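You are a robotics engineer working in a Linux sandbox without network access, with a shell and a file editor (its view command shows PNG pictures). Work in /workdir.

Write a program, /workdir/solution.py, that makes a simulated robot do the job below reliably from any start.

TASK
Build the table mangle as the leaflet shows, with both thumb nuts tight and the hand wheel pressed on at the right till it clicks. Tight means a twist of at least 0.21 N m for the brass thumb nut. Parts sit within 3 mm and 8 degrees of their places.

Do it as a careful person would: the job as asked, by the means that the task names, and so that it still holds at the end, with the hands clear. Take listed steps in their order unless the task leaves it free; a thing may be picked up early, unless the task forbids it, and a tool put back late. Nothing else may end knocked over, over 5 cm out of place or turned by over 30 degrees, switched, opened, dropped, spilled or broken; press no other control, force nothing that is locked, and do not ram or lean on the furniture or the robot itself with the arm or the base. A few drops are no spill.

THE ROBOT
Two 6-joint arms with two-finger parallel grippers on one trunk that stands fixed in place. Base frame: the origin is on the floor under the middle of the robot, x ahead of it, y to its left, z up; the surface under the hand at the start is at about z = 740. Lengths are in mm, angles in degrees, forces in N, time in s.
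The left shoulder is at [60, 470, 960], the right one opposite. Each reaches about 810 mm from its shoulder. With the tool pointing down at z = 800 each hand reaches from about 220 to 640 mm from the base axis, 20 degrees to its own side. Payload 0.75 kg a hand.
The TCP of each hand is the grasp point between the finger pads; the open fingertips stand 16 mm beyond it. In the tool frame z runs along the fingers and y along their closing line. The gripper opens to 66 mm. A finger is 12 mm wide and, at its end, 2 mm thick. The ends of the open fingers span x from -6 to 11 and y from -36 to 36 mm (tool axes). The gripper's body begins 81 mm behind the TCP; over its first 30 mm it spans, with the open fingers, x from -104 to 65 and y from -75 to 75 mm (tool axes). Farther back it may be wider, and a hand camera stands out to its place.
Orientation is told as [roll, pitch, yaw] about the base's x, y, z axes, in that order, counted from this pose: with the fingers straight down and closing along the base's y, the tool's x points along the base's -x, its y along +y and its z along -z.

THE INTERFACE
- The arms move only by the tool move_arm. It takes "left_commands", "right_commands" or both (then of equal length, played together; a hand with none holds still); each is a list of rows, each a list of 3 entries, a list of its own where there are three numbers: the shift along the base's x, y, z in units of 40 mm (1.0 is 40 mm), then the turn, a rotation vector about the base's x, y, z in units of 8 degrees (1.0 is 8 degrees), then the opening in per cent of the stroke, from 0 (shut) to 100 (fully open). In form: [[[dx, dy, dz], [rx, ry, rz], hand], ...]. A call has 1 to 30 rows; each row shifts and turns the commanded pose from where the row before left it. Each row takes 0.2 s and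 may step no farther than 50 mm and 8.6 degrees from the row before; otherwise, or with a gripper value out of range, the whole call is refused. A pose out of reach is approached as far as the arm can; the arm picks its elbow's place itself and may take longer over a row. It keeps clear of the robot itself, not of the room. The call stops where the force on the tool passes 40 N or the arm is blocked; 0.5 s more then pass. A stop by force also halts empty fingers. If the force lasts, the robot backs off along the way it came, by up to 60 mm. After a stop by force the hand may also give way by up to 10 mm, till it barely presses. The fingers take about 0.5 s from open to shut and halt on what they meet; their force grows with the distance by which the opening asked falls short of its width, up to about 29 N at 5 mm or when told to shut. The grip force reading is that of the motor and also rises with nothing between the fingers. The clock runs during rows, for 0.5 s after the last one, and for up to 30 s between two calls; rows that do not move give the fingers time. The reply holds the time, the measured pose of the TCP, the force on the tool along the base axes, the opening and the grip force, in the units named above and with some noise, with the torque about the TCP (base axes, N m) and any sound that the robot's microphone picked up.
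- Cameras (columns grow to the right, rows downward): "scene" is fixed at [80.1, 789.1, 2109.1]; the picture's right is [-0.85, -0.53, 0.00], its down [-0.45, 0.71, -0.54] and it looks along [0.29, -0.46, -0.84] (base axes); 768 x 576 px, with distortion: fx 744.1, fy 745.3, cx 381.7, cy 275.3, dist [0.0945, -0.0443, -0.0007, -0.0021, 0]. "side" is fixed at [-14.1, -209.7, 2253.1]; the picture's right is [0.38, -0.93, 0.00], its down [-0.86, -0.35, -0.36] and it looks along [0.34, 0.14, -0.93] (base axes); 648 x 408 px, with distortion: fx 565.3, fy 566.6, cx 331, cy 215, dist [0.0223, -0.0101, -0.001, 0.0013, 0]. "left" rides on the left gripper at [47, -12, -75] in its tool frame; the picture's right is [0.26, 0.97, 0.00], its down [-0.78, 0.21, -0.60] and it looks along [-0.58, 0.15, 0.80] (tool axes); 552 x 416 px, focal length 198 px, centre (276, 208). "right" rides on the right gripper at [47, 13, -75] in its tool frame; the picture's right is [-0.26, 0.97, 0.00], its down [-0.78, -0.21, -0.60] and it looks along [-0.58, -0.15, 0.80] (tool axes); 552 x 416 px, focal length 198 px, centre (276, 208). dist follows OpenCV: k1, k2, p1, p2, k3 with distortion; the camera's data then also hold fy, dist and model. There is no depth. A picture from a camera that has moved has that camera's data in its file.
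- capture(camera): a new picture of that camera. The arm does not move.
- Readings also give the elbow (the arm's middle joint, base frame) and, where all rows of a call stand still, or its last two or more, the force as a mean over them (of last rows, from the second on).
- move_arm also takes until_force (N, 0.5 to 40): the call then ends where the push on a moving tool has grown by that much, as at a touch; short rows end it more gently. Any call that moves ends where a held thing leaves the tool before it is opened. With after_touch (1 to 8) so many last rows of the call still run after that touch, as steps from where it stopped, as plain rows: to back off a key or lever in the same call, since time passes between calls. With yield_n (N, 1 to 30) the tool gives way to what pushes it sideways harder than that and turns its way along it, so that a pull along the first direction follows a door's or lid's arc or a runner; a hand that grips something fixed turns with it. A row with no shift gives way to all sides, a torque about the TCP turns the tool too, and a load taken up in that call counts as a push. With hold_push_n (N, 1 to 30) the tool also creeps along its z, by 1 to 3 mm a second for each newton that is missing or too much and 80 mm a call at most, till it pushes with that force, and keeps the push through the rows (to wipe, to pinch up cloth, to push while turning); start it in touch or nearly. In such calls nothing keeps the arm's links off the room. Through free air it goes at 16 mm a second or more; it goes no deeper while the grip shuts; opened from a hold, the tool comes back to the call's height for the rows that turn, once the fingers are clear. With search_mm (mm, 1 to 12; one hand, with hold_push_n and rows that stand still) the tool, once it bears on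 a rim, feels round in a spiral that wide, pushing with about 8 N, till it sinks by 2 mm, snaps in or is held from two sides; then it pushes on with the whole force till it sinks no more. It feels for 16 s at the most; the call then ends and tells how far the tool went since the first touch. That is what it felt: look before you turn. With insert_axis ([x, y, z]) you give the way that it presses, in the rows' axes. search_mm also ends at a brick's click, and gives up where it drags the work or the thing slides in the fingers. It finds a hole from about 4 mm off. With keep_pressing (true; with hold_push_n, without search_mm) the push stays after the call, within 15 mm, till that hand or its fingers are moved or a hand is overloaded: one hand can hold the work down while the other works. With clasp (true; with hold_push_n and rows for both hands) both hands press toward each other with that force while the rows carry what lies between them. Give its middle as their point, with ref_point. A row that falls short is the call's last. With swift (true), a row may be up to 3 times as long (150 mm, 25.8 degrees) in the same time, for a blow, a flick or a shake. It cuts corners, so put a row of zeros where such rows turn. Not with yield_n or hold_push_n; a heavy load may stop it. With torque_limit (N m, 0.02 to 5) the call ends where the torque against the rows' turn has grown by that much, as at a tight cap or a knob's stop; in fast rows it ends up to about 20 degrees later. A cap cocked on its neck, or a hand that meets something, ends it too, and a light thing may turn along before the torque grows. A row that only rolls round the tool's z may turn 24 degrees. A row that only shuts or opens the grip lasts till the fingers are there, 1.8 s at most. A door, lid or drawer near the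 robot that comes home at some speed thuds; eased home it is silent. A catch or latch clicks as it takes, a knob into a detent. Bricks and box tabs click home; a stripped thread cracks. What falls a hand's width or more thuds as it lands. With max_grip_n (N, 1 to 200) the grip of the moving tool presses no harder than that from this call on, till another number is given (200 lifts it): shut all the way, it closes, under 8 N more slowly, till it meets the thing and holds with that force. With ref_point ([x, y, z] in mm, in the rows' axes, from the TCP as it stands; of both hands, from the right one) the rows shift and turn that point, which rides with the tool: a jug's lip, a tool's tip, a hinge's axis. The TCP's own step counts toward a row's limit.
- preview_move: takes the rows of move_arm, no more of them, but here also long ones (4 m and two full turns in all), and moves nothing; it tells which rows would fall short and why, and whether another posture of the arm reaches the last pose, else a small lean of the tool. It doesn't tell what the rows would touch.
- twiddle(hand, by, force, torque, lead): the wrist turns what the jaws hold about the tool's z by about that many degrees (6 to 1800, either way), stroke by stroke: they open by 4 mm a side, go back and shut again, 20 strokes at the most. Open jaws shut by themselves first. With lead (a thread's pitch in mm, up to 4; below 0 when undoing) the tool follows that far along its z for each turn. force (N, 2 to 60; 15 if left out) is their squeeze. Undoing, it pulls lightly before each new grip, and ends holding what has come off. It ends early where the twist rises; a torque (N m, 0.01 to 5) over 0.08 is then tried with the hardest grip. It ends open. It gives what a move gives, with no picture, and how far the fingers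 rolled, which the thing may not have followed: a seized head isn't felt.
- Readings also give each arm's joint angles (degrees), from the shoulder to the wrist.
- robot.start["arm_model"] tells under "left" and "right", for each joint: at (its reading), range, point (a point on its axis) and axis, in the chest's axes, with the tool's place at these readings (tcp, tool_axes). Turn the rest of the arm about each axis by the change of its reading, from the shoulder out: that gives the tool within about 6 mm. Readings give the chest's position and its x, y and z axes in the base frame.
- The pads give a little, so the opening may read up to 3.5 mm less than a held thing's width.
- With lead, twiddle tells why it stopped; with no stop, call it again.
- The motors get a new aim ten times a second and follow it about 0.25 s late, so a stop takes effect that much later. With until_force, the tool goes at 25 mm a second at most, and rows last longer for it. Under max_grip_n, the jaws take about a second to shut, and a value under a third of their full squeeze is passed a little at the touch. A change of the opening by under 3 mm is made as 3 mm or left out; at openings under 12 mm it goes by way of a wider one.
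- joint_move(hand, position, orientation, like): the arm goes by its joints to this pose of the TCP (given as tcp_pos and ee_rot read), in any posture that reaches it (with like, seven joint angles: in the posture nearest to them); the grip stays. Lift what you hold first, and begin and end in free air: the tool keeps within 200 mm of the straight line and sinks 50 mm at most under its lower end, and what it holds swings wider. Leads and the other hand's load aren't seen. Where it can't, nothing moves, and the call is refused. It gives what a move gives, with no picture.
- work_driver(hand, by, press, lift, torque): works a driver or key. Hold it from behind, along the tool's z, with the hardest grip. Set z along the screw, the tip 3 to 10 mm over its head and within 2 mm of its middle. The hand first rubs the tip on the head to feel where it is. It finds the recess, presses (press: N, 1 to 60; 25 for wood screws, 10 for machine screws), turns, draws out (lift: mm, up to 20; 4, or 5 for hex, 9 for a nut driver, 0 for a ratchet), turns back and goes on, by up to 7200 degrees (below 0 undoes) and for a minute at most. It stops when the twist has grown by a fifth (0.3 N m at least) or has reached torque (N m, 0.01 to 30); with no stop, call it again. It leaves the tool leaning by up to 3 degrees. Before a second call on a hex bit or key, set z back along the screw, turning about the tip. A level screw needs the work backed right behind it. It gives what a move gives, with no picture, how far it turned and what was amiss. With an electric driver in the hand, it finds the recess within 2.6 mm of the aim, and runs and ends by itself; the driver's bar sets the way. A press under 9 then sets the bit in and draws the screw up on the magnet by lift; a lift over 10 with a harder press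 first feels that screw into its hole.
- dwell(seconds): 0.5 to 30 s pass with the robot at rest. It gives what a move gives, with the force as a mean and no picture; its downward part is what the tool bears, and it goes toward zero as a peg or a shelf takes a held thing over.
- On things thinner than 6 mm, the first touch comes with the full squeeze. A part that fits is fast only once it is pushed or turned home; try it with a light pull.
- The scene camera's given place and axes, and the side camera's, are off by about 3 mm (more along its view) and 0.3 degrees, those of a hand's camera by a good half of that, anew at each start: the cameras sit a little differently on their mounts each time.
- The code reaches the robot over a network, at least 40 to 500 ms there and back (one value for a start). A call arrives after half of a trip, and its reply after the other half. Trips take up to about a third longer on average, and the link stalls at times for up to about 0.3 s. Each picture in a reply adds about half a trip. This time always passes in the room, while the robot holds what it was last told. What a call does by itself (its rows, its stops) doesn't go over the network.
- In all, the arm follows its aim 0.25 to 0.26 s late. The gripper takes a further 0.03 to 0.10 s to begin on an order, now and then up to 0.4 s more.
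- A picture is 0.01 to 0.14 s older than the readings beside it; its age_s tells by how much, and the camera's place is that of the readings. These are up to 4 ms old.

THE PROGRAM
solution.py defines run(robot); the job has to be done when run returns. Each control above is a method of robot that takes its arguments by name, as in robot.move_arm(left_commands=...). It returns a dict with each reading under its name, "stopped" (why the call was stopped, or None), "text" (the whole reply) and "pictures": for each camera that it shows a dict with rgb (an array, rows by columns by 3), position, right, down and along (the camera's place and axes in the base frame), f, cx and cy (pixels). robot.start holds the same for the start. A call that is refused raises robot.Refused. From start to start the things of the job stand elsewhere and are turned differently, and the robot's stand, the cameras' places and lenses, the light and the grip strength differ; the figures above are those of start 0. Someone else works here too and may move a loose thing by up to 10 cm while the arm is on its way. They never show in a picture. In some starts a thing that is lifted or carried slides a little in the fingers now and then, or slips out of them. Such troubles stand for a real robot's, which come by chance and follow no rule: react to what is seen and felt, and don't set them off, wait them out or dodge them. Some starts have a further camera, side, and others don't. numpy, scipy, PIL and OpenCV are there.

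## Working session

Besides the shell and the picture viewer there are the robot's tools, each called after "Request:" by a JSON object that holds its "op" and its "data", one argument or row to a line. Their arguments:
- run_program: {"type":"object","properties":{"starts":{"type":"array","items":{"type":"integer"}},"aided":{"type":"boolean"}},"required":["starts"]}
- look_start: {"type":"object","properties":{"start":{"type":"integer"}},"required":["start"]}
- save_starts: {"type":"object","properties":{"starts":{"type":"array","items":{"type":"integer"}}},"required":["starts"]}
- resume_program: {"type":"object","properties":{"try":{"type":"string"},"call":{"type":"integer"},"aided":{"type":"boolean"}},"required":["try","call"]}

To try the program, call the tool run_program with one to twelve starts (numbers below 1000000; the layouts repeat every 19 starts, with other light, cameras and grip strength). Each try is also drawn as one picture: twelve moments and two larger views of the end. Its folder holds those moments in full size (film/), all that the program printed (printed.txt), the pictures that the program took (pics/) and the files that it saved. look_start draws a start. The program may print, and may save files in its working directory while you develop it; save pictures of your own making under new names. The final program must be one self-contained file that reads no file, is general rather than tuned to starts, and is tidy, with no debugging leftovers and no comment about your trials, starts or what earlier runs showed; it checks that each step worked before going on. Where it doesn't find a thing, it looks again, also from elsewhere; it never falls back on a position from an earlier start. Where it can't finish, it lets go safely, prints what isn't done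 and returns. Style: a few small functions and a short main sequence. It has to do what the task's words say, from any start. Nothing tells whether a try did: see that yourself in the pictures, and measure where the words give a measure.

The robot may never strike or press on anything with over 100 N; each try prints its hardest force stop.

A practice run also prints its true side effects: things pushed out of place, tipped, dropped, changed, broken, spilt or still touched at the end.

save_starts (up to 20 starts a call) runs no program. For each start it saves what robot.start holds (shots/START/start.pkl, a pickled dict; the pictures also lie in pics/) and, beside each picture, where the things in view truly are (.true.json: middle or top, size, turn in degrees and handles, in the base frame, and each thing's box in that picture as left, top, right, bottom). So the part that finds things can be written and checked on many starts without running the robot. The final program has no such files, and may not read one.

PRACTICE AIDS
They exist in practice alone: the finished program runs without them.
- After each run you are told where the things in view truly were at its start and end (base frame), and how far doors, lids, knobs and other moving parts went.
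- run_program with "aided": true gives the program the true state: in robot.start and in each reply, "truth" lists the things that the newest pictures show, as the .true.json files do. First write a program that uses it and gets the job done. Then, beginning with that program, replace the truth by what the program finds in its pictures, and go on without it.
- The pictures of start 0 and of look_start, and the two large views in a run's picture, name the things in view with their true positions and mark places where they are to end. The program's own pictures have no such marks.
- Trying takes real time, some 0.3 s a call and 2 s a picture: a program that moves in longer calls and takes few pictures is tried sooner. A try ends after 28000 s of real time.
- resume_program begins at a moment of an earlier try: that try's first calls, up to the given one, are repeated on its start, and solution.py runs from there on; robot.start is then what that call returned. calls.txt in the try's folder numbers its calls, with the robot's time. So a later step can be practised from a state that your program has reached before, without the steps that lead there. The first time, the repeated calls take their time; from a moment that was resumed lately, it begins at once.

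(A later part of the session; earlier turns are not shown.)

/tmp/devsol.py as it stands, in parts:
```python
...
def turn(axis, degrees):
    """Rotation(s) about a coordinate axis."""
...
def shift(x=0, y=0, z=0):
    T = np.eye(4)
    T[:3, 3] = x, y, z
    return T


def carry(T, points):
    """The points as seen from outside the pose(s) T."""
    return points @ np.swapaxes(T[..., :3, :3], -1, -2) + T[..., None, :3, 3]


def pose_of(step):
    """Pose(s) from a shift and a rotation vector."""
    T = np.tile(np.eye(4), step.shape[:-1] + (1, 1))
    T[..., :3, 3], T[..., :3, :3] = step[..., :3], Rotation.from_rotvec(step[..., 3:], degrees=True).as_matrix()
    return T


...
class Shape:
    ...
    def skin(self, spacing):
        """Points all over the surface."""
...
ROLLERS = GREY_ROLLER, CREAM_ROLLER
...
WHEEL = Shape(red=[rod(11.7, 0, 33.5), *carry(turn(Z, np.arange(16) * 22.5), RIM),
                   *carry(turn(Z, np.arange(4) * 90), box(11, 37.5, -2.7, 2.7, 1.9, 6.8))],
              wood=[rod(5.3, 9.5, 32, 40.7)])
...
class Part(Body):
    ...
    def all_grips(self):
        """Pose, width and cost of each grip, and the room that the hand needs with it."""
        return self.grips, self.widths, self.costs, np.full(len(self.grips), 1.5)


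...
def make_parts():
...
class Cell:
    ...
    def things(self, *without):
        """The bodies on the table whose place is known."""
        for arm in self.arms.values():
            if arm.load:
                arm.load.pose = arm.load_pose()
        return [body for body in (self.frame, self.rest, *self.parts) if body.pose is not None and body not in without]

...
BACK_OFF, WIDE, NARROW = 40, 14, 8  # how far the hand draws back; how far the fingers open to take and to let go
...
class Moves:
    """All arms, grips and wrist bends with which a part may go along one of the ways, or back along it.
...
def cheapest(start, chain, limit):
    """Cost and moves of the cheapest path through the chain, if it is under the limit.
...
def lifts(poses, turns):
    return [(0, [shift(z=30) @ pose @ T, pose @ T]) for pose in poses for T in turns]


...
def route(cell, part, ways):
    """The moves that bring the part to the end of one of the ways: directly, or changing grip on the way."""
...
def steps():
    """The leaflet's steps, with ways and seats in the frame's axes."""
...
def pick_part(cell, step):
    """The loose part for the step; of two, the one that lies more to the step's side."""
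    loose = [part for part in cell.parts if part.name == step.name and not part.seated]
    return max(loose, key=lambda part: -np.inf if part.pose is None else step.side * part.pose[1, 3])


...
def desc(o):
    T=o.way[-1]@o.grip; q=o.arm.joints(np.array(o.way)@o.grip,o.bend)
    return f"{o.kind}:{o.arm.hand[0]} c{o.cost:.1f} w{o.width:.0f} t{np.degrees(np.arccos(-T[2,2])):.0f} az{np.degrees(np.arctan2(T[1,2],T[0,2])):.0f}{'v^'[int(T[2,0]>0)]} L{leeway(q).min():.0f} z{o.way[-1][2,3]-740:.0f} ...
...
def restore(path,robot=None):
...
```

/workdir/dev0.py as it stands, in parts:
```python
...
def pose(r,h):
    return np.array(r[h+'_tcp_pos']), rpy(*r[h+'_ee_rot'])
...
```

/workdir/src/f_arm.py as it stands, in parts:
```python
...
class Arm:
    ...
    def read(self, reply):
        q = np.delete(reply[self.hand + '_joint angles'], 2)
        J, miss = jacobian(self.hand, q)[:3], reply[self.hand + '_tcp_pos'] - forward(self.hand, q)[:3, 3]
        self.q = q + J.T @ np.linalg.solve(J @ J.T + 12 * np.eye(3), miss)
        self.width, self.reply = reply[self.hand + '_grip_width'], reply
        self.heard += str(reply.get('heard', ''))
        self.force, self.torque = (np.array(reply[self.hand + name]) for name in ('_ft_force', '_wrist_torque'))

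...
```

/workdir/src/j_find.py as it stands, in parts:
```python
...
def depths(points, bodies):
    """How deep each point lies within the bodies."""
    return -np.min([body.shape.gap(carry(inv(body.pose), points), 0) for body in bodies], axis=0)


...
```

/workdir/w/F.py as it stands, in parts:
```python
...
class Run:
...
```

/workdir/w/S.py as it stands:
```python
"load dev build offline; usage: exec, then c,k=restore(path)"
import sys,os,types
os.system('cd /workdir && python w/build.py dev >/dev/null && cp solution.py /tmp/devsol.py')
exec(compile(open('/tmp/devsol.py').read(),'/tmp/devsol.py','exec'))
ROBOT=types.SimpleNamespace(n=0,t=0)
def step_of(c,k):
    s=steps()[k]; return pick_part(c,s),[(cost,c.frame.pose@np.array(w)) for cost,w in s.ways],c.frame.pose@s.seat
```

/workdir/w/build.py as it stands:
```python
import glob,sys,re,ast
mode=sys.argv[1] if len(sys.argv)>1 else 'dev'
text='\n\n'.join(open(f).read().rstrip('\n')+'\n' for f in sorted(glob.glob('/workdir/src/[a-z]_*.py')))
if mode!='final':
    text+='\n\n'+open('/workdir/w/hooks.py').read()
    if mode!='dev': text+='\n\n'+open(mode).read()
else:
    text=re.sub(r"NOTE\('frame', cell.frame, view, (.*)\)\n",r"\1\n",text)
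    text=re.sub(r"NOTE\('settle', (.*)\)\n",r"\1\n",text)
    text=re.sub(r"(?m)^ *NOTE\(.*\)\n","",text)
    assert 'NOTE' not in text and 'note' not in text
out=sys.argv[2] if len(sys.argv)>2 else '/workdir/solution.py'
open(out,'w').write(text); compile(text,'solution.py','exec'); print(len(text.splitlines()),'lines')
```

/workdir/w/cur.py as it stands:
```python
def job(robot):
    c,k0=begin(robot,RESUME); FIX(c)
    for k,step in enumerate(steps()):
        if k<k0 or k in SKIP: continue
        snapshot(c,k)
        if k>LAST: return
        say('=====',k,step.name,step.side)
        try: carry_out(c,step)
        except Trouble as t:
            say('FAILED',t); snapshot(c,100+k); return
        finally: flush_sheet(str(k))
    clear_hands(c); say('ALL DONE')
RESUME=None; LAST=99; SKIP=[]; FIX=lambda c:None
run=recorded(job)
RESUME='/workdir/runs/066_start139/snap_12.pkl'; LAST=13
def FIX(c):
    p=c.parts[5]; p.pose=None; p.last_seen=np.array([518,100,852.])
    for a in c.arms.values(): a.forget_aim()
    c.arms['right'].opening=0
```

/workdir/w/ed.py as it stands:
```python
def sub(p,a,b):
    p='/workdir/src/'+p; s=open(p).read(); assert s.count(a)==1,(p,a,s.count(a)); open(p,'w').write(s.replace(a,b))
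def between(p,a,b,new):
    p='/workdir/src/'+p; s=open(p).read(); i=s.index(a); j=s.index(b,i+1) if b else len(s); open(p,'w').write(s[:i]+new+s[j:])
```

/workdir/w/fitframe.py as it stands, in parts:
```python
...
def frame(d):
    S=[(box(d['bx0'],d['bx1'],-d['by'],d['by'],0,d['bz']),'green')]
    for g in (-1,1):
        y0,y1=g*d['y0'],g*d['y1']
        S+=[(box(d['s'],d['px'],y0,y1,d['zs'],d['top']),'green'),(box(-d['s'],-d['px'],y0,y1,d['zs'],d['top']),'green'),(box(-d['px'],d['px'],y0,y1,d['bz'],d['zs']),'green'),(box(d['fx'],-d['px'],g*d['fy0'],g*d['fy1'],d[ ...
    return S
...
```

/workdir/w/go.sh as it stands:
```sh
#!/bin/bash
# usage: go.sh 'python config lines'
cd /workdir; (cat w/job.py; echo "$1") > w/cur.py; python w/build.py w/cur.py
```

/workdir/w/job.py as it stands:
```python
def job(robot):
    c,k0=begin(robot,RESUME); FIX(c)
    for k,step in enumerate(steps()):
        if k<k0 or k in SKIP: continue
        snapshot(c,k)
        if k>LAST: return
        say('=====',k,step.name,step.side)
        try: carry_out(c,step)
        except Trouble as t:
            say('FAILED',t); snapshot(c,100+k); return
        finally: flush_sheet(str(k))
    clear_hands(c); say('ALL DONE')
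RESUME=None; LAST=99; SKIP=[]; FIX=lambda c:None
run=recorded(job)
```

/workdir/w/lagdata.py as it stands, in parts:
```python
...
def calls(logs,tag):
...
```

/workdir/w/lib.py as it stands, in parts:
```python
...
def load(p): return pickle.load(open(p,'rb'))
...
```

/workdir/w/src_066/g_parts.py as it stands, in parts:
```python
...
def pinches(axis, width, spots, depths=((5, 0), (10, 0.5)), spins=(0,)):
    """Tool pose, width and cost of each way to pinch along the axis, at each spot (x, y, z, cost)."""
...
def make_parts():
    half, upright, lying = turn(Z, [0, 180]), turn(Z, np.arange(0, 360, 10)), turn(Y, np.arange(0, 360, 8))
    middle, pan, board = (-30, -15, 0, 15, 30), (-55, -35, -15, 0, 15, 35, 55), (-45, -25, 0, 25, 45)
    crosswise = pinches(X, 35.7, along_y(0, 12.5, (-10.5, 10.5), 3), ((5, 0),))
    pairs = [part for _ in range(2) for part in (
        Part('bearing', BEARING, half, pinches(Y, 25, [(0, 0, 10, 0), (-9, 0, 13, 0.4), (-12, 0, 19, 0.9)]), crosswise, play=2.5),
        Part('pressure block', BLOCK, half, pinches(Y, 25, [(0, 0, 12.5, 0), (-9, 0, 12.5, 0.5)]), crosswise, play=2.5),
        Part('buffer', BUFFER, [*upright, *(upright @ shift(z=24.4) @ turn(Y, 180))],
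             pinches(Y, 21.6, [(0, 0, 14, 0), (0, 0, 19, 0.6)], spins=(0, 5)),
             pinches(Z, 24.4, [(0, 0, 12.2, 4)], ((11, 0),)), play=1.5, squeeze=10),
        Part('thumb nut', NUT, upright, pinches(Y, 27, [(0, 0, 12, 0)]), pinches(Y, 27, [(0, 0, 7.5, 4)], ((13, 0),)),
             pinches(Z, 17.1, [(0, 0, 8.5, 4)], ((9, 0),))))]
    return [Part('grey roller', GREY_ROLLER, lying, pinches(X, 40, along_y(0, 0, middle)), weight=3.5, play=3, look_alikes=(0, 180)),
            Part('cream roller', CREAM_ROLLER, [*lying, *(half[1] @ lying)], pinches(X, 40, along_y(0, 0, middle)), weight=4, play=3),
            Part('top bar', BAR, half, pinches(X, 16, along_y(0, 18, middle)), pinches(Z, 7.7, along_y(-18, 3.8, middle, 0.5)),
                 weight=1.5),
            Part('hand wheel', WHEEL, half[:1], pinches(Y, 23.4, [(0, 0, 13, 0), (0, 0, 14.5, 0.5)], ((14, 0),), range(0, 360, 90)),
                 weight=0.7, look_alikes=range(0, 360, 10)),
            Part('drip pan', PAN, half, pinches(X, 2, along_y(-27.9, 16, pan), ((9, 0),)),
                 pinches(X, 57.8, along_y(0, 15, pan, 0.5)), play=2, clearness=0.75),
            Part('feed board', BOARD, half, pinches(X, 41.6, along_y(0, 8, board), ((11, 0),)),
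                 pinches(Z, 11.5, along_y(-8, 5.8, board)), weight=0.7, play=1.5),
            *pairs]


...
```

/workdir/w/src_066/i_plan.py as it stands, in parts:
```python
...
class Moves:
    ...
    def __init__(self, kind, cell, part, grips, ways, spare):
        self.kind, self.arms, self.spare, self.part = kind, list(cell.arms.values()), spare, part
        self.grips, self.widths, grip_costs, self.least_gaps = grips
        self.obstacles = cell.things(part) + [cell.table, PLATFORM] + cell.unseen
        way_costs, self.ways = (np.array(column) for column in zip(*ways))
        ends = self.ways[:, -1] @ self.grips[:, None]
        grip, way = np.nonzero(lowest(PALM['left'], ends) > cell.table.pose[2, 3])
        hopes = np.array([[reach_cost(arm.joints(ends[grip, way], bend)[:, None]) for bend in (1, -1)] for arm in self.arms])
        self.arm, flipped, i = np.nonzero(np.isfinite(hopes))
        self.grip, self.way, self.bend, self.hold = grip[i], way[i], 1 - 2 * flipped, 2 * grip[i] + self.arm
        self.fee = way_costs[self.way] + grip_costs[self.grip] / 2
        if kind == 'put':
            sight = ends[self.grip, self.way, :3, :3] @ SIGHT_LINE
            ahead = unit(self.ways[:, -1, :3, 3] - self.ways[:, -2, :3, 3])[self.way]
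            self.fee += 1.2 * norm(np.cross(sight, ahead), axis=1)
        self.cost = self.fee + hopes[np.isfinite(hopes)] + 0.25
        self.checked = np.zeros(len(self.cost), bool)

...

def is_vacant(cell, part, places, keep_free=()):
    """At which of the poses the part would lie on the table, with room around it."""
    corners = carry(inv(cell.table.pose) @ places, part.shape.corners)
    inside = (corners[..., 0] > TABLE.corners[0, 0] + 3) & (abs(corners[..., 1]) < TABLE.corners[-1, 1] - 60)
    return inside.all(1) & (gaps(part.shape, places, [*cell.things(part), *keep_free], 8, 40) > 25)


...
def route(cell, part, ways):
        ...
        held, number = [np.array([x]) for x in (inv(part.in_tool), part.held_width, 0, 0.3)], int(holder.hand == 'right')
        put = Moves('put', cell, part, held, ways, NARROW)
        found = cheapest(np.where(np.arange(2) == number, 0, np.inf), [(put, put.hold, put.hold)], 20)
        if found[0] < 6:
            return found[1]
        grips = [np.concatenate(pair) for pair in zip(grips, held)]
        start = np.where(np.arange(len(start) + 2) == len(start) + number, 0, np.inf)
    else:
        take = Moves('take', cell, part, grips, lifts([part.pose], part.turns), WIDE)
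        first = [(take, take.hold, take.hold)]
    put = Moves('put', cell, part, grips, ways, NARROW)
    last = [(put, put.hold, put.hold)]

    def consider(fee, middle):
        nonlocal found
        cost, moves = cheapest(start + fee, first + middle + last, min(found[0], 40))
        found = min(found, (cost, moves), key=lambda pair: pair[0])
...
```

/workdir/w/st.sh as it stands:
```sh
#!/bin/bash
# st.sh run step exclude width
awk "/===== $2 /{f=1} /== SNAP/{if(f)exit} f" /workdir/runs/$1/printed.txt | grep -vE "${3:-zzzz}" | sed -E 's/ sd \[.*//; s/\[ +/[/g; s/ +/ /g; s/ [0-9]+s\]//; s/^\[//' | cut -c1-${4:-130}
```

View /tmp/a.jpg

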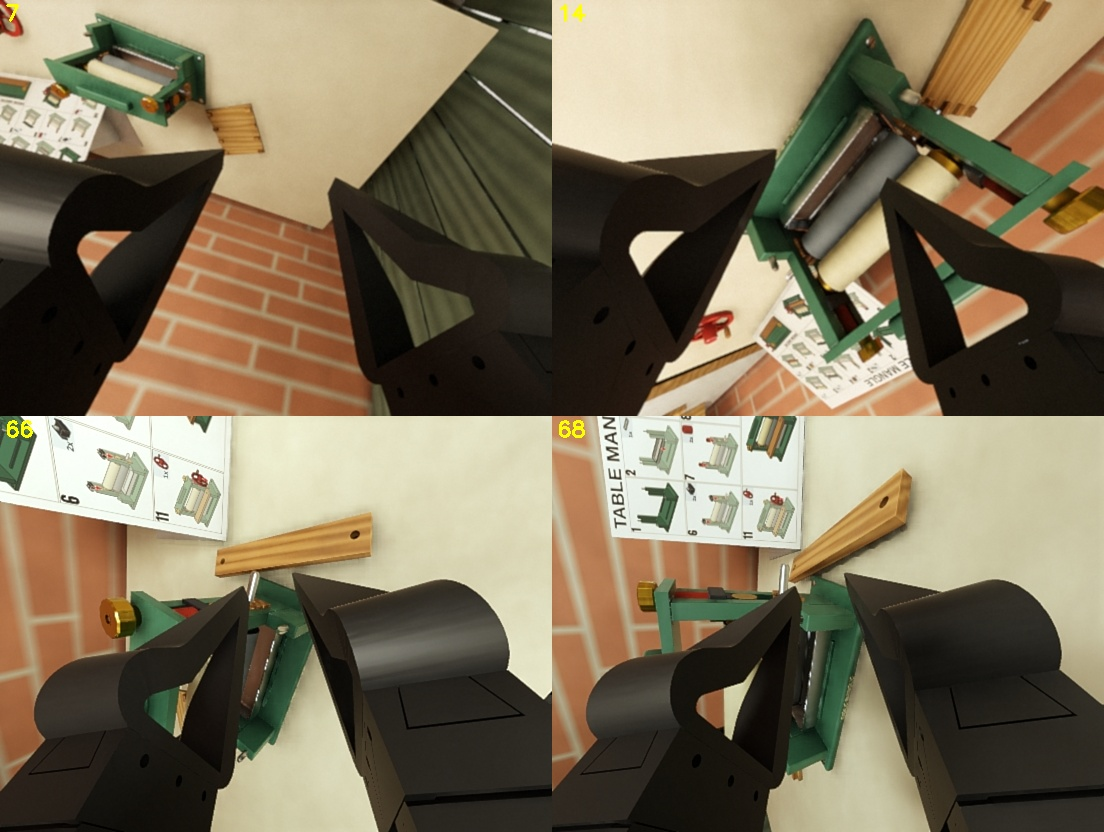

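```bash
cd /workdir && cat src/l_rest.py; cat > w/takeable.py <<'E'
exec(open('/workdir/w/F.py').read())
import sys,os
rng=np.random.default_rng(1); ST=steps(); res={}
for name in sys.argv[1:]:
    R=Run(name)
    for k in range(14):
        try: c,_=restore(f'runs/{name}/snap_{k}.pkl'); n0=load(f'runs/{name}/snap_{k}.pkl')['n']
        except Exception as e: continue
        try: n1=load(f'runs/{name}/snap_{k+1}.pkl')['n']
        except Exception: n1=len(R.calls)
        part=pick_part(c,ST[k])
        held=[f['n'] for f in R.fits if n0<=f['n']<n1 and f['kind']=='held']; fr=[f['n'] for f in R.fits if n0<=f['n']<n1 and f['kind']=='frame']
        if not held or not fr: continue
        hands={f['n']:f['view']['hand'] for f in R.fits if f['kind']=='held'}
        pts=[]; h=None
        for n in range(held[0],fr[0]):
            h=hands.get(n,h); e=R.calls[n]
            if e[0]=='joint_move' and e[1]['hand']==h and e[2][h+'_grip_force']>5: pts.append(e[2][h+'_tcp_pos'])
        if not pts: continue
        for t in range(4):
            p=np.array(pts[rng.integers(len(pts))])[:2]+rng.normal(size=2)*25
            rest=part.rests[-1] if part.shape in ROLLERS else part.rests[0] if rng.random()<0.6 else part.rests[rng.integers(len(part.rests))]
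            part.pose=shift(*p,c.table.pose[2,3])@turn(Z,rng.uniform(0,360))@rest
            if p[0]<c.table.pose[0,3]-272: out='off'
            elif depths(carry(part.pose,part.shape.skin(4)),c.things(part)).max()>0: out='onthing' if depths(carry(part.pose,part.shape.skin(4)),[c.frame]).max()<0 else 'onframe'
            else:
                take=Moves('take',c,part,part.all_grips(),lifts([part.pose],part.turns),WIDE)
                cost,m=cheapest(np.zeros(2*len(part.grips)),[(take,take.hold,take.hold)],40)
                out='ok' if m else 'noway'
                if not m: print(name,part.name,p.round(),'rest',round(rest[2,2],1),'gap',-depths(carry(part.pose,part.shape.skin(4)),c.things(part)).max().round())
            res.setdefault(part.name,collections.Counter())[out]+=1
for k,v in res.items(): print(k,dict(v))
E
timeout 570 python w/takeable.py 066_start136 066_start137 066_start138 066_start140 066_start141 066_start142 066_start143 066_start148 066_start153 066_start157
```

```text
# ---------------------------------------------------------------- bringing the rollers within reach


def set_aside(cell, part, keep_free):
    """Lays the part down near where it lies, clear of the bodies."""
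    steps = grid(240, 20)
    places = pose_of(steps) @ part.pose
    order = np.argsort(norm(steps, axis=1))
    places = places[order[is_vacant(cell, part, places[order], keep_free)]][:12]
    if not len(places):
        raise Trouble(f'there is no room to set the {part.name} aside')
    lay(cell, part, fetch(cell, part, lifts(places, part.turns[:1])))


def slide_rest(cell, riders, step):
    """Slides the rest over the table by the step, holding the nearest roller down in it."""
    handle = min(riders[1:], key=lambda roller: roller.middle()[0])
    ways = [(0, [pose_of(step) @ handle.pose @ T, handle.pose @ T]) for T in handle.turns]
    moves = Moves('slide', cell, handle, handle.all_grips(), ways, WIDE)
    found = cheapest(np.zeros(2 * len(handle.grips)), [(moves, moves.hold, moves.hold)], 20)[1]
    if not found:
        raise Trouble('no arm can slide the roller rest')
    arm = found[0].arm
    NOTE('move', found[0])
    cell.park(cell.other(arm))
    grasp(cell, handle, found[0])
    arm.load, start = None, arm.tool()
    try:
        arm.glide(pose_of(step) @ start, 4, push=np.array([0, 0, -8]))
        NOTE('slid', step_between(start, arm.tool()), step, arm.force)
    finally:
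        for body in riders:
            body.pose = shift(*step_between(start, arm.tool())[:2]) @ body.pose
        arm.drive([arm.q], fingers=handle.held_width + WIDE)
        arm.glide(arm.tool() @ shift(z=-BACK_OFF))


def bring_near(cell, roller):
    """Gets the rest to where an arm can lift the roller off it, as near to its first place as may be."""
    riders = [cell.rest] + [part for part in cell.things() if part.shape in ROLLERS and not cell.holder(part)
                            and norm(part.middle() - cell.rest.middle()) < 70]
    steps = grid(150, 5)
    reach = np.min([norm((roller.middle() - shoulder(hand))[:2] + steps[:, :2], axis=1) for hand in SIDE], axis=0)
    astray, still = norm((cell.rest.pose - cell.rest_home)[:3, 3] + steps[:, :3], axis=1), ~steps.any(1)
    costs = np.where(reach < roller.lifting_reach + 5 * still, astray - 36 * still, np.inf)
    if roller not in riders or still[costs.argmin()]:
        return

    def brushes(thing, steps):
        return np.min([gaps(body.shape, pose_of(steps * share) @ body.pose, [thing], 8)
                       for body in riders for share in (0.25, 0.5, 0.75, 1)], axis=0) < 7

    loose = [part for part in cell.things(*riders) if part in cell.parts and not part.seated]
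    for thing in cell.things(*riders):
        costs[brushes(thing, steps)] += 15 if thing in loose else np.inf
    if costs.min() == np.inf:
        raise Trouble('there is no room to slide the roller rest')
    step = steps[costs.argmin()]
    NOTE('rest step', step, [part.name for part in loose if brushes(part, step[None])])
    for part in loose:
        if brushes(part, step[None]):
            set_aside(cell, part, [Body(body.shape, pose_of(step) @ body.pose) for body in riders])
    slide_rest(cell, riders, step)
drip pan {'onframe': 29, 'ok': 8, 'off': 3}
```

```bash
cd /workdir && sed -i 's/n0<=f/n0<f/g' w/takeable.py && timeout 570 python w/takeable.py 066_start136 066_start137 066_start138 066_start140 066_start141 066_start142 066_start143 066_start148 066_start153 066_start157
```

```text
066_start136 grey roller [722. 215.] rest 1.0 gap 0.0
066_start136 pressure block [503. -20.] rest 1.0 gap 0.0
066_start136 thumb nut [ 651. -147.] rest 0.7 gap 0.0
066_start136 hand wheel [ 573. -139.] rest -1.0 gap 0.0
066_start136 hand wheel [ 596. -126.] rest -0.8 gap 0.0
066_start136 hand wheel [ 607. -243.] rest -0.8 gap 0.0
066_start137 grey roller [706. 240.] rest 1.0 gap 0.0
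066_start137 grey roller [749. 188.] rest 1.0 gap 0.0
066_start137 grey roller [704. 201.] rest 1.0 gap 0.0
066_start137 hand wheel [ 719. -289.] rest -0.8 gap 0.0
066_start138 bearing [646. 250.] rest 1.0 gap 0.0
066_start138 grey roller [719. 211.] rest 1.0 gap 0.0
066_start138 hand wheel [620. -76.] rest -0.8 gap 0.0
066_start138 hand wheel [ 601. -112.] rest -0.8 gap 0.0
066_start138 hand wheel [ 601. -105.] rest -0.8 gap 0.0
066_start140 drip pan [337.  26.] rest 0.0 gap 0.0
066_start140 hand wheel [609. -88.] rest -0.8 gap 0.0
066_start141 grey roller [723. 234.] rest 1.0 gap 0.0
066_start141 hand wheel [579. -90.] rest -0.8 gap 0.0
066_start142 grey roller [693. 217.] rest 1.0 gap 0.0
066_start142 grey roller [693. 236.] rest 1.0 gap 0.0
066_start142 thumb nut [ 695. -211.] rest 0.7 gap 0.0
066_start142 thumb nut [ 691. -193.] rest 1.0 gap 0.0
066_start142 hand wheel [603. -73.] rest 1.0 gap 0.0
066_start142 hand wheel [ 724. -185.] rest 1.0 gap 0.0
066_start143 pressure block [672. 238.] rest -0.8 gap 0.0
066_start143 hand wheel [ 668. -254.] rest -0.8 gap 0.0
066_start148 drip pan [ 434. -215.] rest 0.0 gap 0.0
066_start148 thumb nut [706.  71.] rest 0.0 gap 0.0
066_start148 hand wheel [ 630. -117.] rest -0.8 gap 0.0
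066_start148 hand wheel [ 461. -160.] rest -0.8 gap 0.0
066_start153 drip pan [349. -85.] rest 0.0 gap 0.0
066_start153 hand wheel [631.  -1.] rest -0.8 gap 0.0
066_start157 bearing [620. 251.] rest 1.0 gap 0.0
066_start157 hand wheel [650. -70.] rest -0.8 gap 0.0
066_start157 hand wheel [634. -74.] rest -1.0 gap 0.0
drip pan {'onframe': 27, 'ok': 7, 'noway': 3, 'off': 3}
bearing {'ok': 22, 'onframe': 55, 'off': 1, 'noway': 2}
grey roller {'noway': 8, 'onframe': 31, 'ok': 1}
cream roller {'onframe': 38, 'ok': 2}
pressure block {'noway': 2, 'onframe': 52, 'ok': 24, 'off': 2}
buffer {'ok': 29, 'onframe': 51}
top bar {'onframe': 37, 'ok': 3}
thumb nut {'onframe': 33, 'noway': 4, 'ok': 41, 'off': 2}
feed board {'onframe': 22, 'ok': 17, 'off': 1}
hand wheel {'noway': 17, 'ok': 19, 'onframe': 4}
```

```bash
cd /workdir && sed -n 1,27p src/d_models.py; sed -n 54,66p src/d_models.py; python - <<'E'
exec(open('/workdir/w/S.py').read())
for p in make_parts()[:10]: print(p.name,len(p.grips),[(round(r[2,2],2),round(r[2,3])) for r in p.rests])
E
```

```text
# ---------------------------------------------------------------- the robot and the things

# A finger's y counts outward from its pad.
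FINGER = Shape(hand=[np.vstack([box(-2.5, 8, 0, 2.5, 16, 16), box(-6, 11.5, 1, 8, 0, 0),
                                box(-22, 19, 4.5, 23, -40, -40)]),
                     box(-25, 22, 5, 27, -74, -40), axle(13, 5, 26) + [18, 0, -52]])
PALM = {hand: Shape(hand=[box(-26, 26, -76, 76, -105, -73), box(-39, 39, -45, 45, -140, -73),
                          box(38, 66, 12 * s - 12, 12 * s + 12, -96, -72),
                          box(-113, -39, -28, 28, -140, -95), box(-38, 38, -38, 38, -235, -140)])
        for hand, s in SIDE.items()}
UPPER_LINK = Shape(hand=[box(-45, 45, -50, 50, 40, 340), box(0, 100, -50, 50, 260, 340)])
FORE_LINK = Shape(hand=[box(-38, 38, -42, 42, -40, 320)])
PLATFORM = Body(Shape(hand=[box(-300, 185, -700, 700, 0, 840)]), np.eye(4))
TABLE = Shape(table=[box(-272, 450, -700, 700, -100, 0)])


def finger_poses(tool, width):
    out = np.eye(4) + np.multiply.outer(width / 2, shift(y=1) - np.eye(4))
    return [tool @ out, tool @ np.diag([1., -1, 1, 1]) @ out]


def both_ways(points):
    return [piece for half in mirrored(points, X) for piece in mirrored(half, Y)]


def tray(x, y, profile):
    """Bottom and walls that a profile (radius, height) sweeps round the four corners (x, y)."""
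BLOCK = Shape(1, black=[box(-11.9, 11.9, -8.8, 8.8, 0, 19.4), *mirrored(box(-17.9, 17.9, 8.8, 12.5, 5.7, 19.4), Y)],
              steel=[rod(3.85, 19.4, 25.5), rod(3.85, 25.5, 28.9, tip=2.6)])
BUFFER = Shape(0.5, red=[rod(10.9, 0, 24.4)], hole=[rod(4.5, 0, 24.4)])
BAR = Shape(1, green=[box(-28.1, 28.1, -111.9, 111.9, 0, 8.1), box(-8, 8, -47, 47, 8.1, 25.5)],
            hole=[rod(3.6, 0, 8.1, -19.5, 95), rod(3.6, 0, 8.1, 19.5, -95)])
NUT = Shape(0.6, brass=[rod(7.85, 0, 6.2), rod(13.4, 6.2, 17.1)], hole=[rod(3, 0, 17.1)])
BOARD = Shape(1, wood=[box(-21, 21, -110.2, 110.2, 0, 11.8)], hole=mirrored(rod(4.6, 0, 11.8, 0, 95), Y))
RIM = np.vstack([carry(turn(Z, a), box(37, 46.3, 0, 0, 0, 9.5)) for a in (0, 22.5)])
WHEEL = Shape(red=[rod(11.7, 0, 33.5), *carry(turn(Z, np.arange(16) * 22.5), RIM),
                   *carry(turn(Z, np.arange(4) * 90), box(11, 37.5, -2.7, 2.7, 1.9, 6.8))],
              wood=[rod(5.3, 9.5, 32, 40.7)])
grey roller 676 [(1.0, 28), (1.0, 20)]
cream roller 752 [(1.0, 28), (1.0, 20)]
top bar 312 [(1.0, 0), (0.0, 28), (-0.76, 25), (-1.0, 26)]
hand wheel 248 [(1.0, 0), (-0.82, 34), (-0.81, 34), (-0.82, 34), (-0.82, 34), (-0.82, 34), (-1.0, 34)]
drip pan 1516 [(1.0, 0), (0.0, 29), (-1.0, 24)]
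feed board 1099 [(1.0, 0), (0.0, 21)]
bearing 960 [(1.0, 0), (0.0, 18), (0.0, 12), (-1.0, 27)]
pressure block 720 [(1.0, 0), (0.54, 7), (0.0, 18), (0.0, 12), (-0.72, 23), (-0.85, 26), (-0.9, 27)]
buffer 1080 [(1.0, 0), (0.0, 11)]
thumb nut 480 [(1.0, 0), (0.67, 6), (0.0, 13), (-1.0, 17)]
```

```bash
cd /workdir && python - <<'E'
exec(open('/workdir/w/ed.py').read())
sub('g_parts.py','''                 weight=0.7, look_alikes=range(0, 360, 10)),''','''                 *(pinches(axis, 9.4, [(41.3, 0, 4.7, 5)], ((11, 0),), range(45, 360, 45)) for axis in (X, Z)),
                 weight=0.7, look_alikes=range(0, 360, 10)),''')
E
cat > w/wheelroute.py <<'E'
exec(open('/workdir/w/F.py').read())
import sys,time
rng=np.random.default_rng(int(sys.argv[1])); ST=steps()
c,_=restore('runs/066_start136/snap_13.pkl'); part=pick_part(c,ST[13]); print(len(part.grips))
ways=[(cost,c.frame.pose@np.array(w)) for cost,w in ST[13].ways]
for t in range(14):
    p=rng.uniform([450,-280],[650,-90]); rest=part.rests[[0,1,6,2,3][t%5]]
    part.pose=shift(*p,740)@turn(Z,rng.uniform(0,360))@rest; t0=time.time()
    try: out=' | '.join(desc(m) for m in route(c,part,ways))
    except Trouble as e: out=str(e)
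    print(p.round(),round(rest[2,2],1),round(time.time()-t0),out,flush=True)
E
(timeout 560 python w/wheelroute.py 1 > /tmp/w1 &  timeout 560 python w/wheelroute.py 2 > /tmp/w2; wait); cat /tmp/w1 /tmp/w2 | cut -c1-260
```

```text
986
[552. -99.] 1.0 0 take:r c0.7 w23 t24 az52^ L10 z0 | put:r c1.1 w23 t72 az74v L7 z69
[ 640. -221.] -0.8 20 take:r c3.0 w9 t68 az54v L16 z34 | pass:r c5.8 w9 t108 az6^ L34 z295 >pass:l c2.9 w9 t89 az-78^ L38 z295 | pass:l c3.3 w9 t60 az-132v L24 z255 >pass:r c0.4 w23 t52 az28^ L30 z255 | put:r c1.1 w23 t72 az74v L7 z69
[ 616. -202.] -1.0 19 take:r c3.0 w9 t30 az63v L21 z34 | pass:r c6.0 w9 t126 az22^ L16 z292 >pass:l c3.0 w9 t80 az-73^ L21 z292 | pass:l c3.3 w9 t106 az-73v L27 z292 >pass:r c0.4 w23 t21 az1v L27 z292 | put:r c1.1 w23 t72 az74v L7 z69
[ 456. -137.] -0.8 1 take:r c3.0 w9 t60 az103^ L20 z34 | put:r c4.4 w9 t63 az0^ L12 z69
[ 516. -130.] -0.8 1 take:r c2.9 w9 t55 az69^ L27 z34 | put:r c4.4 w9 t57 az0^ L13 z69
[ 541. -255.] 1.0 0 take:r c0.5 w23 t24 az-35^ L23 z0 | put:r c1.1 w23 t72 az74v L7 z69
[ 491. -230.] -0.8 1 take:r c2.9 w9 t57 az-13^ L31 z34 | put:r c4.4 w9 t43 az0^ L12 z69
[ 506. -188.] -1.0 21 take:r c2.9 w9 t18 az38v L24 z34 | pass:r c5.9 w9 t119 az5^ L17 z285 >pass:l c2.9 w9 t55 az-36v L26 z285 | pass:l c3.3 w9 t90 az-73v L40 z244 >pass:r c0.4 w23 t24 az102^ L31 z244 | put:r c1.1 w23 t72 az74v L7 z69
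[ 642. -142.] -0.8 0 take:r c7.3 w9 t73 az74^ L-1 z34 | put:r c4.6 w9 t73 az0^ L9 z69
[ 505. -249.] -0.8 1 take:r c2.9 w9 t57 az-22v L29 z34 | put:r c4.4 w9 t43 az0^ L12 z69
[ 553. -258.] 1.0 0 take:r c0.6 w23 t24 az-46^ L19 z0 | put:r c1.1 w23 t72 az74v L7 z69
[ 605. -164.] -0.8 1 take:r c3.0 w9 t66 az22^ L22 z34 | put:r c4.4 w9 t57 az0^ L13 z69
[ 458. -180.] -1.0 21 take:r c3.0 w9 t12 az-60^ L17 z34 | pass:r c5.8 w9 t112 az19v L18 z288 >pass:l c2.9 w9 t36 az-7v L42 z288 | pass:l c3.3 w9 t75 az-108^ L30 z265 >pass:r c0.4 w23 t70 az14^ L38 z265 | put:r c1.1 w23 t72 az74v L7 z69
[ 462. -158.] -0.8 0 take:r c6.7 w9 t72 az-47v L1 z34 | put:r c4.5 w9 t36 az0^ L10 z69
986
[ 502. -223.] 1.0 0 take:r c0.6 w23 t24 az113^ L20 z0 | put:r c1.1 w23 t72 az74v L7 z69
[ 468. -166.] -0.8 1 take:r c2.9 w9 t55 az5v L30 z34 | put:r c4.4 w9 t62 az0^ L12 z69
[ 488. -270.] -1.0 20 take:r c2.9 w9 t12 az-36^ L31 z34 | pass:r c6.0 w9 t112 az16v L13 z288 >pass:l c2.9 w9 t82 az-81^ L30 z288 | pass:l c3.3 w9 t92 az-84v L38 z257 >pass:r c0.4 w23 t44 az7^ L31 z257 | put:r c1.1 w23 t72 az74v L7 z69
[ 581. -173.] -0.8 1 take:r c2.9 w9 t55 az-1v L25 z34 | put:r c4.4 w9 t43 az0^ L12 z69
[ 537. -153.] -0.8 1 take:r c3.0 w9 t59 az84v L17 z34 | put:r c4.5 w9 t71 az0v L11 z69
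[577. -96.] 1.0 0 take:r c0.8 w23 t24 az66^ L9 z0 | put:r c1.1 w23 t72 az74v L7 z69
[ 528. -244.] -0.8 19 take:r c2.9 w9 t62 az29v L26 z34 | pass:r c5.9 w9 t100 az6^ L17 z242 >pass:l c2.9 w9 t85 az-91^ L42 z242 | pass:l c3.3 w9 t84 az-94v L40 z275 >pass:r c0.4 w23 t56 az25^ L26 z275 | put:r c1.1 w23 t72 az74v L7 z69
[ 552. -111.] -1.0 19 take:r c3.0 w9 t30 az-36^ L14 z34 | pass:r c5.8 w9 t107 az20v L25 z276 >pass:l c2.9 w9 t92 az-92^ L35 z276 | pass:l c3.4 w9 t93 az-85v L39 z269 >pass:r c0.5 w23 t47 az2^ L19 z269 | put:r c1.1 w23 t72 az74v L7 z69
[ 514. -104.] -0.8 1 take:r c2.9 w9 t60 az79^ L22 z34 | put:r c4.4 w9 t63 az0^ L12 z69
[ 589. -260.] -0.8 1 take:r c2.9 w9 t55 az-9^ L27 z34 | put:r c4.4 w9 t63 az0^ L12 z69
[ 490. -112.] 1.0 0 take:r c0.5 w23 t24 az65^ L23 z0 | put:r c1.1 w23 t72 az74v L7 z69
[ 620. -158.] -0.8 19 take:r c3.0 w9 t68 az48v L17 z34 | pass:r c5.7 w9 t100 az10^ L40 z291 >pass:l c2.9 w9 t81 az-88v L38 z291 | pass:l c3.3 w9 t78 az-130^ L23 z286 >pass:r c0.4 w23 t25 az33^ L38 z286 | put:r c1.1 w23 t72 az74v L7 z69
[ 553. -167.] -1.0 19 take:r c3.0 w9 t30 az-5v L17 z34 | pass:r c5.8 w9 t108 az-8^ L22 z252 >pass:l c2.9 w9 t83 az-85v L43 z252 | pass:l c3.2 w9 t82 az-95^ L44 z281 >pass:r c0.4 w23 t35 az56^ L45 z281 | put:r c1.1 w23 t72 az74v L7 z69
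[ 538. -110.] -0.8 18 take:r c3.0 w9 t47 az-18v L19 z34 | pass:r c5.9 w9 t127 az20^ L21 z274 >pass:l c2.9 w9 t80 az-76^ L32 z274 | pass:l c3.4 w9 t85 az-105v L20 z295 >pass:r c0.4 w23 t46 az1^ L33 z295 | put:r c1.1 w23 t72 az74v L7 z69
```

```bash
cd /workdir && python - <<'E'
exec(open('/workdir/w/ed.py').read())
sub('i_plan.py','''            self.fee += 1.2 * norm(np.cross(sight, ahead), axis=1)
''','''            self.fee += 1.2 * norm(np.cross(sight, ahead), axis=1)
            self.fee += 25 * (part.shape is WHEEL) * (self.widths[self.grip] < 20)  # it is pressed on by the hub
''')
sub('i_plan.py','''def is_vacant(cell, part, places, keep_free=()):''','''def take_ways(part):
    """Up from where the part lies. One that lies askew may at a cost be gripped as if it were level; the fingers will right it."""
    tilt = Rotation.align_vectors([0, 0, 1], max((part.pose[:3, :3] @ rest[2, :3] for rest in part.rests), key=lambda up: up[2]))[0]
    step, middle = np.r_[0, 0, 0, tilt.as_rotvec(degrees=True)], shift(*part.middle())
    shares = (0, 0.5, 1) if 3 < norm(step) < 22 else (0,)
    return [(8 * share, way) for share in shares
            for _, way in lifts([middle @ pose_of(share * step) @ inv(middle) @ part.pose], part.turns)]


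def is_vacant(cell, part, places, keep_free=()):''')
sub('i_plan.py',"grips, lifts([part.pose], part.turns), WIDE)","grips, take_ways(part), WIDE)")
E
grep -n "SNAP 13" runs/066_start136/printed.txt; w/go.sh "RESUME='/workdir/runs/066_start136/snap_13.pkl'; LAST=13
def FIX(c):
    p=c.parts[3]
    poses=[shift(520,-150,740+50)@turn(Z,a)@turn(X,108)@turn(Z,b) for a in range(0,360,30) for b in (0,90,180)]
    lay(c,p,fetch(c,p,lifts(poses,p.turns))); p.lose()"
```

```text
638:[1068 2158s] == SNAP 13
2353 lines
```

Request:
{"op": "resume_program", "data": {
  "try": "066_start136",
  "call": 1068
}}

```text
start 136: the program ran to its end; ended at 2379 s after 123 calls; force stops 0; side effects: none; picture: runs/072_start136/film.png
truly, at the start (base frame, mm): drip pan middle [434.0, -237.0, 752.0], turned -81.0 degrees; wooden bearing middle [436.0, 214.0, 753.0], turned -76.0 degrees; pressure block middle [388.0, 45.0, 754.0], turned -86.0 degrees; rubber buffer middle [417.0, -58.0, 752.0], turned -101.0 degrees; wooden bearing middle [430.0, 159.0, 753.0], turned -87.0 degrees; pressure block middle [367.0, -26.0, 754.0], turned -89.0 degrees; rubber buffer middle [513.0, -139.0, 752.0], turned -57.0 degrees; grey roller middle [672.0, 431.0, 768.0], turned -166.0 degrees; cream roller middle [586.0, 424.0, 768.0], turned 14.0 degrees; top bar middle [470.0, 459.0, 753.0], turned -90.0 degrees; feed board middle [377.0, 442.0, 746.0], turned -87.0 degrees; brass thumb nut middle [568.0, -140.0, 748.0], turned -110.0 degrees; brass thumb nut middle [509.0, -253.0, 748.0], turned -90.0 degrees; hand wheel middle [595.0, -234.0, 757.0], turned -81.0 degrees
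truly, at the end (base frame, mm): drip pan middle [589.0, 100.0, 764.0], turned -89.0 degrees; wooden bearing middle [590.0, 196.0, 803.0], turned -90.0 degrees; pressure block middle [590.0, 195.0, 876.0], turned -89.0 degrees; rubber buffer middle [589.0, 195.0, 893.0], turned -32.0 degrees; wooden bearing middle [590.0, 5.0, 803.0], turned -90.0 degrees; pressure block middle [590.0, 5.0, 876.0], turned -90.0 degrees; rubber buffer middle [590.0, 6.0, 894.0], turned -112.0 degrees; grey roller middle [591.0, 87.0, 810.0], turned 0.0 degrees; cream roller middle [591.0, 101.0, 850.0], turned 0.0 degrees; top bar middle [590.0, 100.0, 920.0], turned -91.0 degrees; feed board middle [537.0, 99.0, 814.0], turned 90.0 degrees; brass thumb nut middle [570.0, 195.0, 924.0], turned -46.0 degrees; brass thumb nut middle [609.0, 5.0, 924.0], turned -128.0 degrees; hand wheel middle [591.0, -39.0, 810.0], turned 0.0 degrees
```

```bash
cd /workdir && w/st.sh 072_start136 13 'slide|settle|glide|approach|nudge|press' 170 | head -70
```

```text
1098 ===== 13 hand wheel 0
1104 search hand wheel [0.99] 0.74 [624.9 -88.9 740.3 -0.1 0.2 -179.8]
1108 search hand wheel [1.04] 0.75 [625. -88.4 741.1 -0.1 0.3 -179.5]
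1108 search hand wheel [0.51, 0.49, 0.48, 0.46] 0.28 [613.3 -102.2 773.3 149. 18.1 170.6]
1108 search hand wheel [0.52, 0.5, 0.5, 0.5] 0.3 [615.2 -88. 773.5 -158.5 29. -169.7]
1108 search hand wheel [0.5, 0.49, 0.48, 0.47] 0.26 [616.3 -99.1 773.3 -158.3 28.7 68.9]
1108 search hand wheel [0.55, 0.54, 0.51, 0.5] 0.32 [620. -88.3 775.9 174.3 34.7 78.2]
1108 search hand wheel [0.54, 0.52, 0.52, 0.5] 0.3 [621.1 -84.5 772.9 -180. 34.6 99.6]
1108 search hand wheel [0.45, 0.44, 0.44, 0.43] 0.29 [624.7 -88.3 772.8 -179.8 -0. -74.1]
1108 flat hand wheel right 0.75 1016 [0. -0. -0. 0.1 -0. -3.3]
1108 propped hand wheel right 0.78 1057 [-0. -0. -0. 0. -0. -0.]
1108 merits [999, -35, 20, 15, 51, 16, 4] 1026 1342 [624.9 -88.4 757.8] [624.9 -88.4 757.7]
1108 take:r c1.4 w23 t42 az1^ L4 z1
1113 loose hand wheel right 0.74 434 [-0. 0. 0. -0. -0.1 -0.1]
1115 loose hand wheel right 0.77 375 [-0. -0.2 -0.1 0. -0. 0.1]
1117 width 23.4 23.4 31.3 [0.2 -0.8 -0.1 -0.1 0.2 -0.2]
1118 held hand wheel right 0.77 338 [0.2 0.8 0. 0.2 0.3 0.1]
1122 held hand wheel right 0.84 332 [-0. 0.1 0. -0. 0. 0. ]
1122 put:r c1.1 w23 t70 az53v L15 z69
1130 held hand wheel right 0.78 310 [0. 0.1 0. -0. 0. 0. ]
1130 frame right 0.76 71 [0.8 0.4 -0.2 0.2 -0.2 -0.1]
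1132 held hand wheel right 0.81 320 [0. 0. 0. -0. 0. -0.]
1132 frame right 0.72 75 [0. 0.2 -0.1 0. -0.2 -0.1]
1182 EVENT snap None
1187 frame right 0.59 130 [-0.1 0.2 -0.5 0. -0. 0.1]
1187 seat hand wheel right 0.63 365 [0.7 1.2 0.1 -0.5 -0.9 -0.4]
1187 enough 0.45
1191 ALL DONE
cpu 107 calls 1191
```

```bash
cd /workdir && sed -i 's/^\(.*\)$/\1/' w/st.sh; cat w/st.sh; w/go.sh "RESUME='/workdir/runs/066_start136/snap_13.pkl'; LAST=13
def FIX(c):
    p=c.parts[3]
    poses=[shift(500,-150,740+3)@turn(Z,a)@p.rests[b] for a in range(0,360,30) for b in (1,2,3)]
    lay(c,p,fetch(c,p,lifts(poses,p.turns))); p.lose()"
```

```text
#!/bin/bash
# st.sh run step exclude width
awk "/===== $2 /{f=1} /== SNAP/{if(f)exit} f" /workdir/runs/$1/printed.txt | grep -vE "${3:-zzzz}" | sed -E 's/ sd \[.*//; s/\[ +/[/g; s/ +/ /g; s/ [0-9]+s\]//; s/^\[//' | cut -c1-${4:-130}
2353 lines
```

Request:
{"op": "resume_program", "data": {
  "try": "066_start136",
  "call": 1068
}}

```text
start 136: the program ran to its end; ended at 2603 s after 260 calls; force stops 0; side effects: mangle wheel is still touched; picture: runs/073_start136/film.png
truly, at the start (base frame, mm): drip pan middle [434.0, -237.0, 752.0], turned -81.0 degrees; wooden bearing middle [436.0, 214.0, 753.0], turned -76.0 degrees; pressure block middle [388.0, 45.0, 754.0], turned -86.0 degrees; rubber buffer middle [417.0, -58.0, 752.0], turned -101.0 degrees; wooden bearing middle [430.0, 159.0, 753.0], turned -87.0 degrees; pressure block middle [367.0, -26.0, 754.0], turned -89.0 degrees; rubber buffer middle [513.0, -139.0, 752.0], turned -57.0 degrees; grey roller middle [672.0, 431.0, 768.0], turned -166.0 degrees; cream roller middle [586.0, 424.0, 768.0], turned 14.0 degrees; top bar middle [470.0, 459.0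, 753.0], turned -90.0 degrees; feed board middle [377.0, 442.0, 746.0], turned -87.0 degrees; brass thumb nut middle [568.0, -140.0, 748.0], turned -110.0 degrees; brass thumb nut middle [509.0, -253.0, 748.0], turned -90.0 degrees; hand wheel middle [595.0, -234.0, 757.0], turned -81.0 degrees
truly, at the end (base frame, mm): drip pan middle [589.0, 100.0, 764.0], turned -89.0 degrees; wooden bearing middle [590.0, 4.0, 803.0], turned -90.0 degrees; pressure block middle [590.0, 5.0, 876.0], turned -90.0 degrees; rubber buffer middle [589.0, 6.0, 894.0], turned -112.0 degrees; grey roller middle [590.0, 85.0, 810.0], turned 0.0 degrees; cream roller middle [591.0, 100.0, 850.0], turned 0.0 degrees; top bar middle [590.0, 100.0, 920.0], turned -91.0 degrees; feed board middle [537.0, 99.0, 814.0], turned 90.0 degrees; brass thumb nut middle [570.0, 195.0, 924.0], turned -46.0 degrees; brass thumb nut middle [609.0, 5.0, 924.0], turned -128.0 degrees; hand wheel middle [450.0, -3.0, 1014.0], turned -64.0 degrees; mangle leaflet middle [815.0, -124.0, 873.0], turned -80.0 degrees
```

```bash
cd /workdir && w/st.sh 073_start136 13 'slide|settle|glide|approach|nudge|press|^ *$' 170 | head -70; grep -A12 Traceback runs/073_start136/printed.txt
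```

```text
Traceback (most recent call last):
  File "solution.py", line 2273, in run
    try: body(R)
         ~~~~^^^
  File "solution.py", line 2336, in job
    c,k0=begin(robot,RESUME); FIX(c)
                              ~~~^^^
  File "solution.py", line 2353, in FIX
    lay(c,p,fetch(c,p,lifts(poses,p.turns))); p.lose()
            ~~~~~^^^^^^^^^^^^^^^^^^^^^^^^^^
  File "solution.py", line 1758, in fetch
    raise Trouble(f'no good grip on the {part.name}')
<run_path>.Trouble: no good grip on the hand wheel
```

```bash
cd /workdir && grep -E 'take:|pass:|put:|lay:|width|loose' runs/073_start136/printed.txt | sed -E 's/ sd \[.*//; s/\[ +/[/g; s/ +/ /g' | cut -c1-150 | head -40
```

```text
[1068 0s] take:r c0.8 w23 t18 az99v L7 z0
[1080 2182s] loose hand wheel right 0.75 437 [0. -0. 0.1 0.1 -0. -0.1]
[1082 2186s] loose hand wheel right 0.65 325 [0.1 -0.1 -0. -0. -0. -0.1]
[1086 2192s] width 23.4 23.4 32.2 [-1. 0.6 -1.3 0.1 0.1 -0.2]
[1089 2195s] pass:r c3.2 w23 t40 az24v L43 z246 >pass:l c2.9 w9 t83 az-105v L33 z246
[1096 2209s] loose hand wheel left 0.59 278 [0.9 -0.9 -0.7 1. -0. 0.6]
[1098 2213s] loose hand wheel left 0.38 183 [0.6 -0.6 -0.6 0.6 -0.1 0.3]
[1100 2216s] width 9.5 9.4 31.7 [-1.8 -0.1 -0.3 0. -0. -0.1]
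[1109 2229s] pass:l c3.5 w9 t107 az-89^ L29 z246 >pass:r c3.1 w9 t139 az29v L10 z246
[1118 2253s] loose hand wheel right 0.72 375 [0.1 0.5 -0.3 -0.1 -0.1 0.9]
[1122 2258s] loose hand wheel right 0.61 255 [0.1 0.7 -0.1 -0. -0. 0.7]
[1124 2262s] width 8.7 9.4 32.2 [-0.3 0.1 -0.6 -0.3 -0.1 -0. ]
[1131 2272s] pass:r c3.5 w9 t139 az18v L10 z279 >pass:l c2.9 w9 t102 az-89^ L36 z279
[1140 2289s] loose hand wheel left 0.59 279 [-0.4 -0.3 0.4 0.3 0.2 0.1]
[1142 2292s] loose hand wheel left 0.47 238 [-0.1 0.6 0.1 0.3 0.1 -0.1]
[1145 2297s] width 9.5 9.4 31.7 [-0.1 -0.4 1.1 -0.1 -0.3 0. ]
[1157 2315s] pass:l c3.4 w9 t77 az-87^ L46 z291 >pass:r c3.1 w9 t127 az-6v L13 z291
[1169 2345s] loose hand wheel right 0.70 352 [-0.2 -0.4 -0.4 -0.2 -0.5 0.2]
[1171 2348s] loose hand wheel right 0.61 272 [-0.1 -0.4 -0.4 -0.1 -0.4 0.2]
[1173 2352s] width 8.7 9.4 31.2 [-0.2 -0.9 -1. 0. 0. 0.2]
[1181 2363s] pass:r c3.5 w9 t119 az-8v L13 z251 >pass:l c2.9 w9 t54 az-74^ L27 z251
[1192 2381s] loose hand wheel left 0.62 288 [0.5 -1.5 -0.5 0.4 0.5 -0. ]
[1194 2384s] loose hand wheel left 0.47 240 [0. 0.2 0.5 0.2 0.3 -0.3]
[1196 2388s] width 9.5 9.4 31.7 [-0.9 0.1 -0.5 0.1 -0. -0. ]
[1207 2405s] pass:l c3.4 w9 t116 az-111^ L16 z299 >pass:r c2.9 w9 t107 az22v L23 z299
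[1228 2444s] loose hand wheel right 0.83 408 [0.5 -1.6 0.9 0.5 0. 0.7]
[1230 2448s] loose hand wheel right 0.74 298 [0.4 -1.3 0.9 0.4 -0.2 0.4]
[1232 2451s] width 8.9 9.4 32.0 [0. -0. 0.1 -0.3 -0.2 -0.1]
[1241 2466s] pass:r c3.3 w9 t112 az44v L30 z281 >pass:l c2.9 w9 t102 az-82^ L36 z281
[1248 2480s] loose hand wheel left 0.50 221 [-0.8 0.2 -0.2 -0.2 -0.4 0.1]
[1250 2483s] loose hand wheel left 0.37 171 [-0.3 0.2 -0.2 0. -0.3 -0.1]
[1252 2486s] width 9.5 9.4 32.3 [0.2 -0.6 -0.4 0. 0.1 0.1]
[1264 2505s] pass:l c3.6 w9 t52 az2v L28 z277 >pass:r c3.2 w9 t130 az24^ L9 z277
[1280 2537s] loose hand wheel right 0.77 387 [0.1 -0.4 -1. 0.1 0.1 0. ]
[1284 2543s] loose hand wheel right 0.72 279 [0.5 0. -0.6 0. 0.2 0.1]
[1287 2548s] width 8.9 9.4 32.1 [0. 0.3 -0.8 -0.1 0.2 0.2]
[1299 2566s] pass:r c3.4 w9 t123 az-6^ L14 z260 >pass:l c2.9 w9 t86 az-81^ L42 z260
[1306 2582s] loose hand wheel left 0.53 250 [-0.5 -0.7 -0.2 0.1 0.2 0.3]
[1308 2584s] loose hand wheel left 0.47 233 [-0.1 0.8 -0.1 -0.1 0.1 0.1]
[1310 2588s] width 9.5 9.4 32.0 [-1.4 -0.2 0.5 -0.1 -0.1 0.1]
```

```bash
cd /workdir && w/go.sh "RESUME='/workdir/runs/066_start136/snap_13.pkl'; LAST=13
def FIX(c):
    import copy
    p=c.parts[3]; p.shape=copy.copy(WHEEL)
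    poses=[shift(500,-150,740+3)@turn(Z,a)@p.rests[b] for a in range(0,360,30) for b in (1,2,3)]
    lay(c,p,fetch(c,p,lifts(poses,p.turns))); p.lose(); p.shape=WHEEL"
```

```text
2354 lines
```

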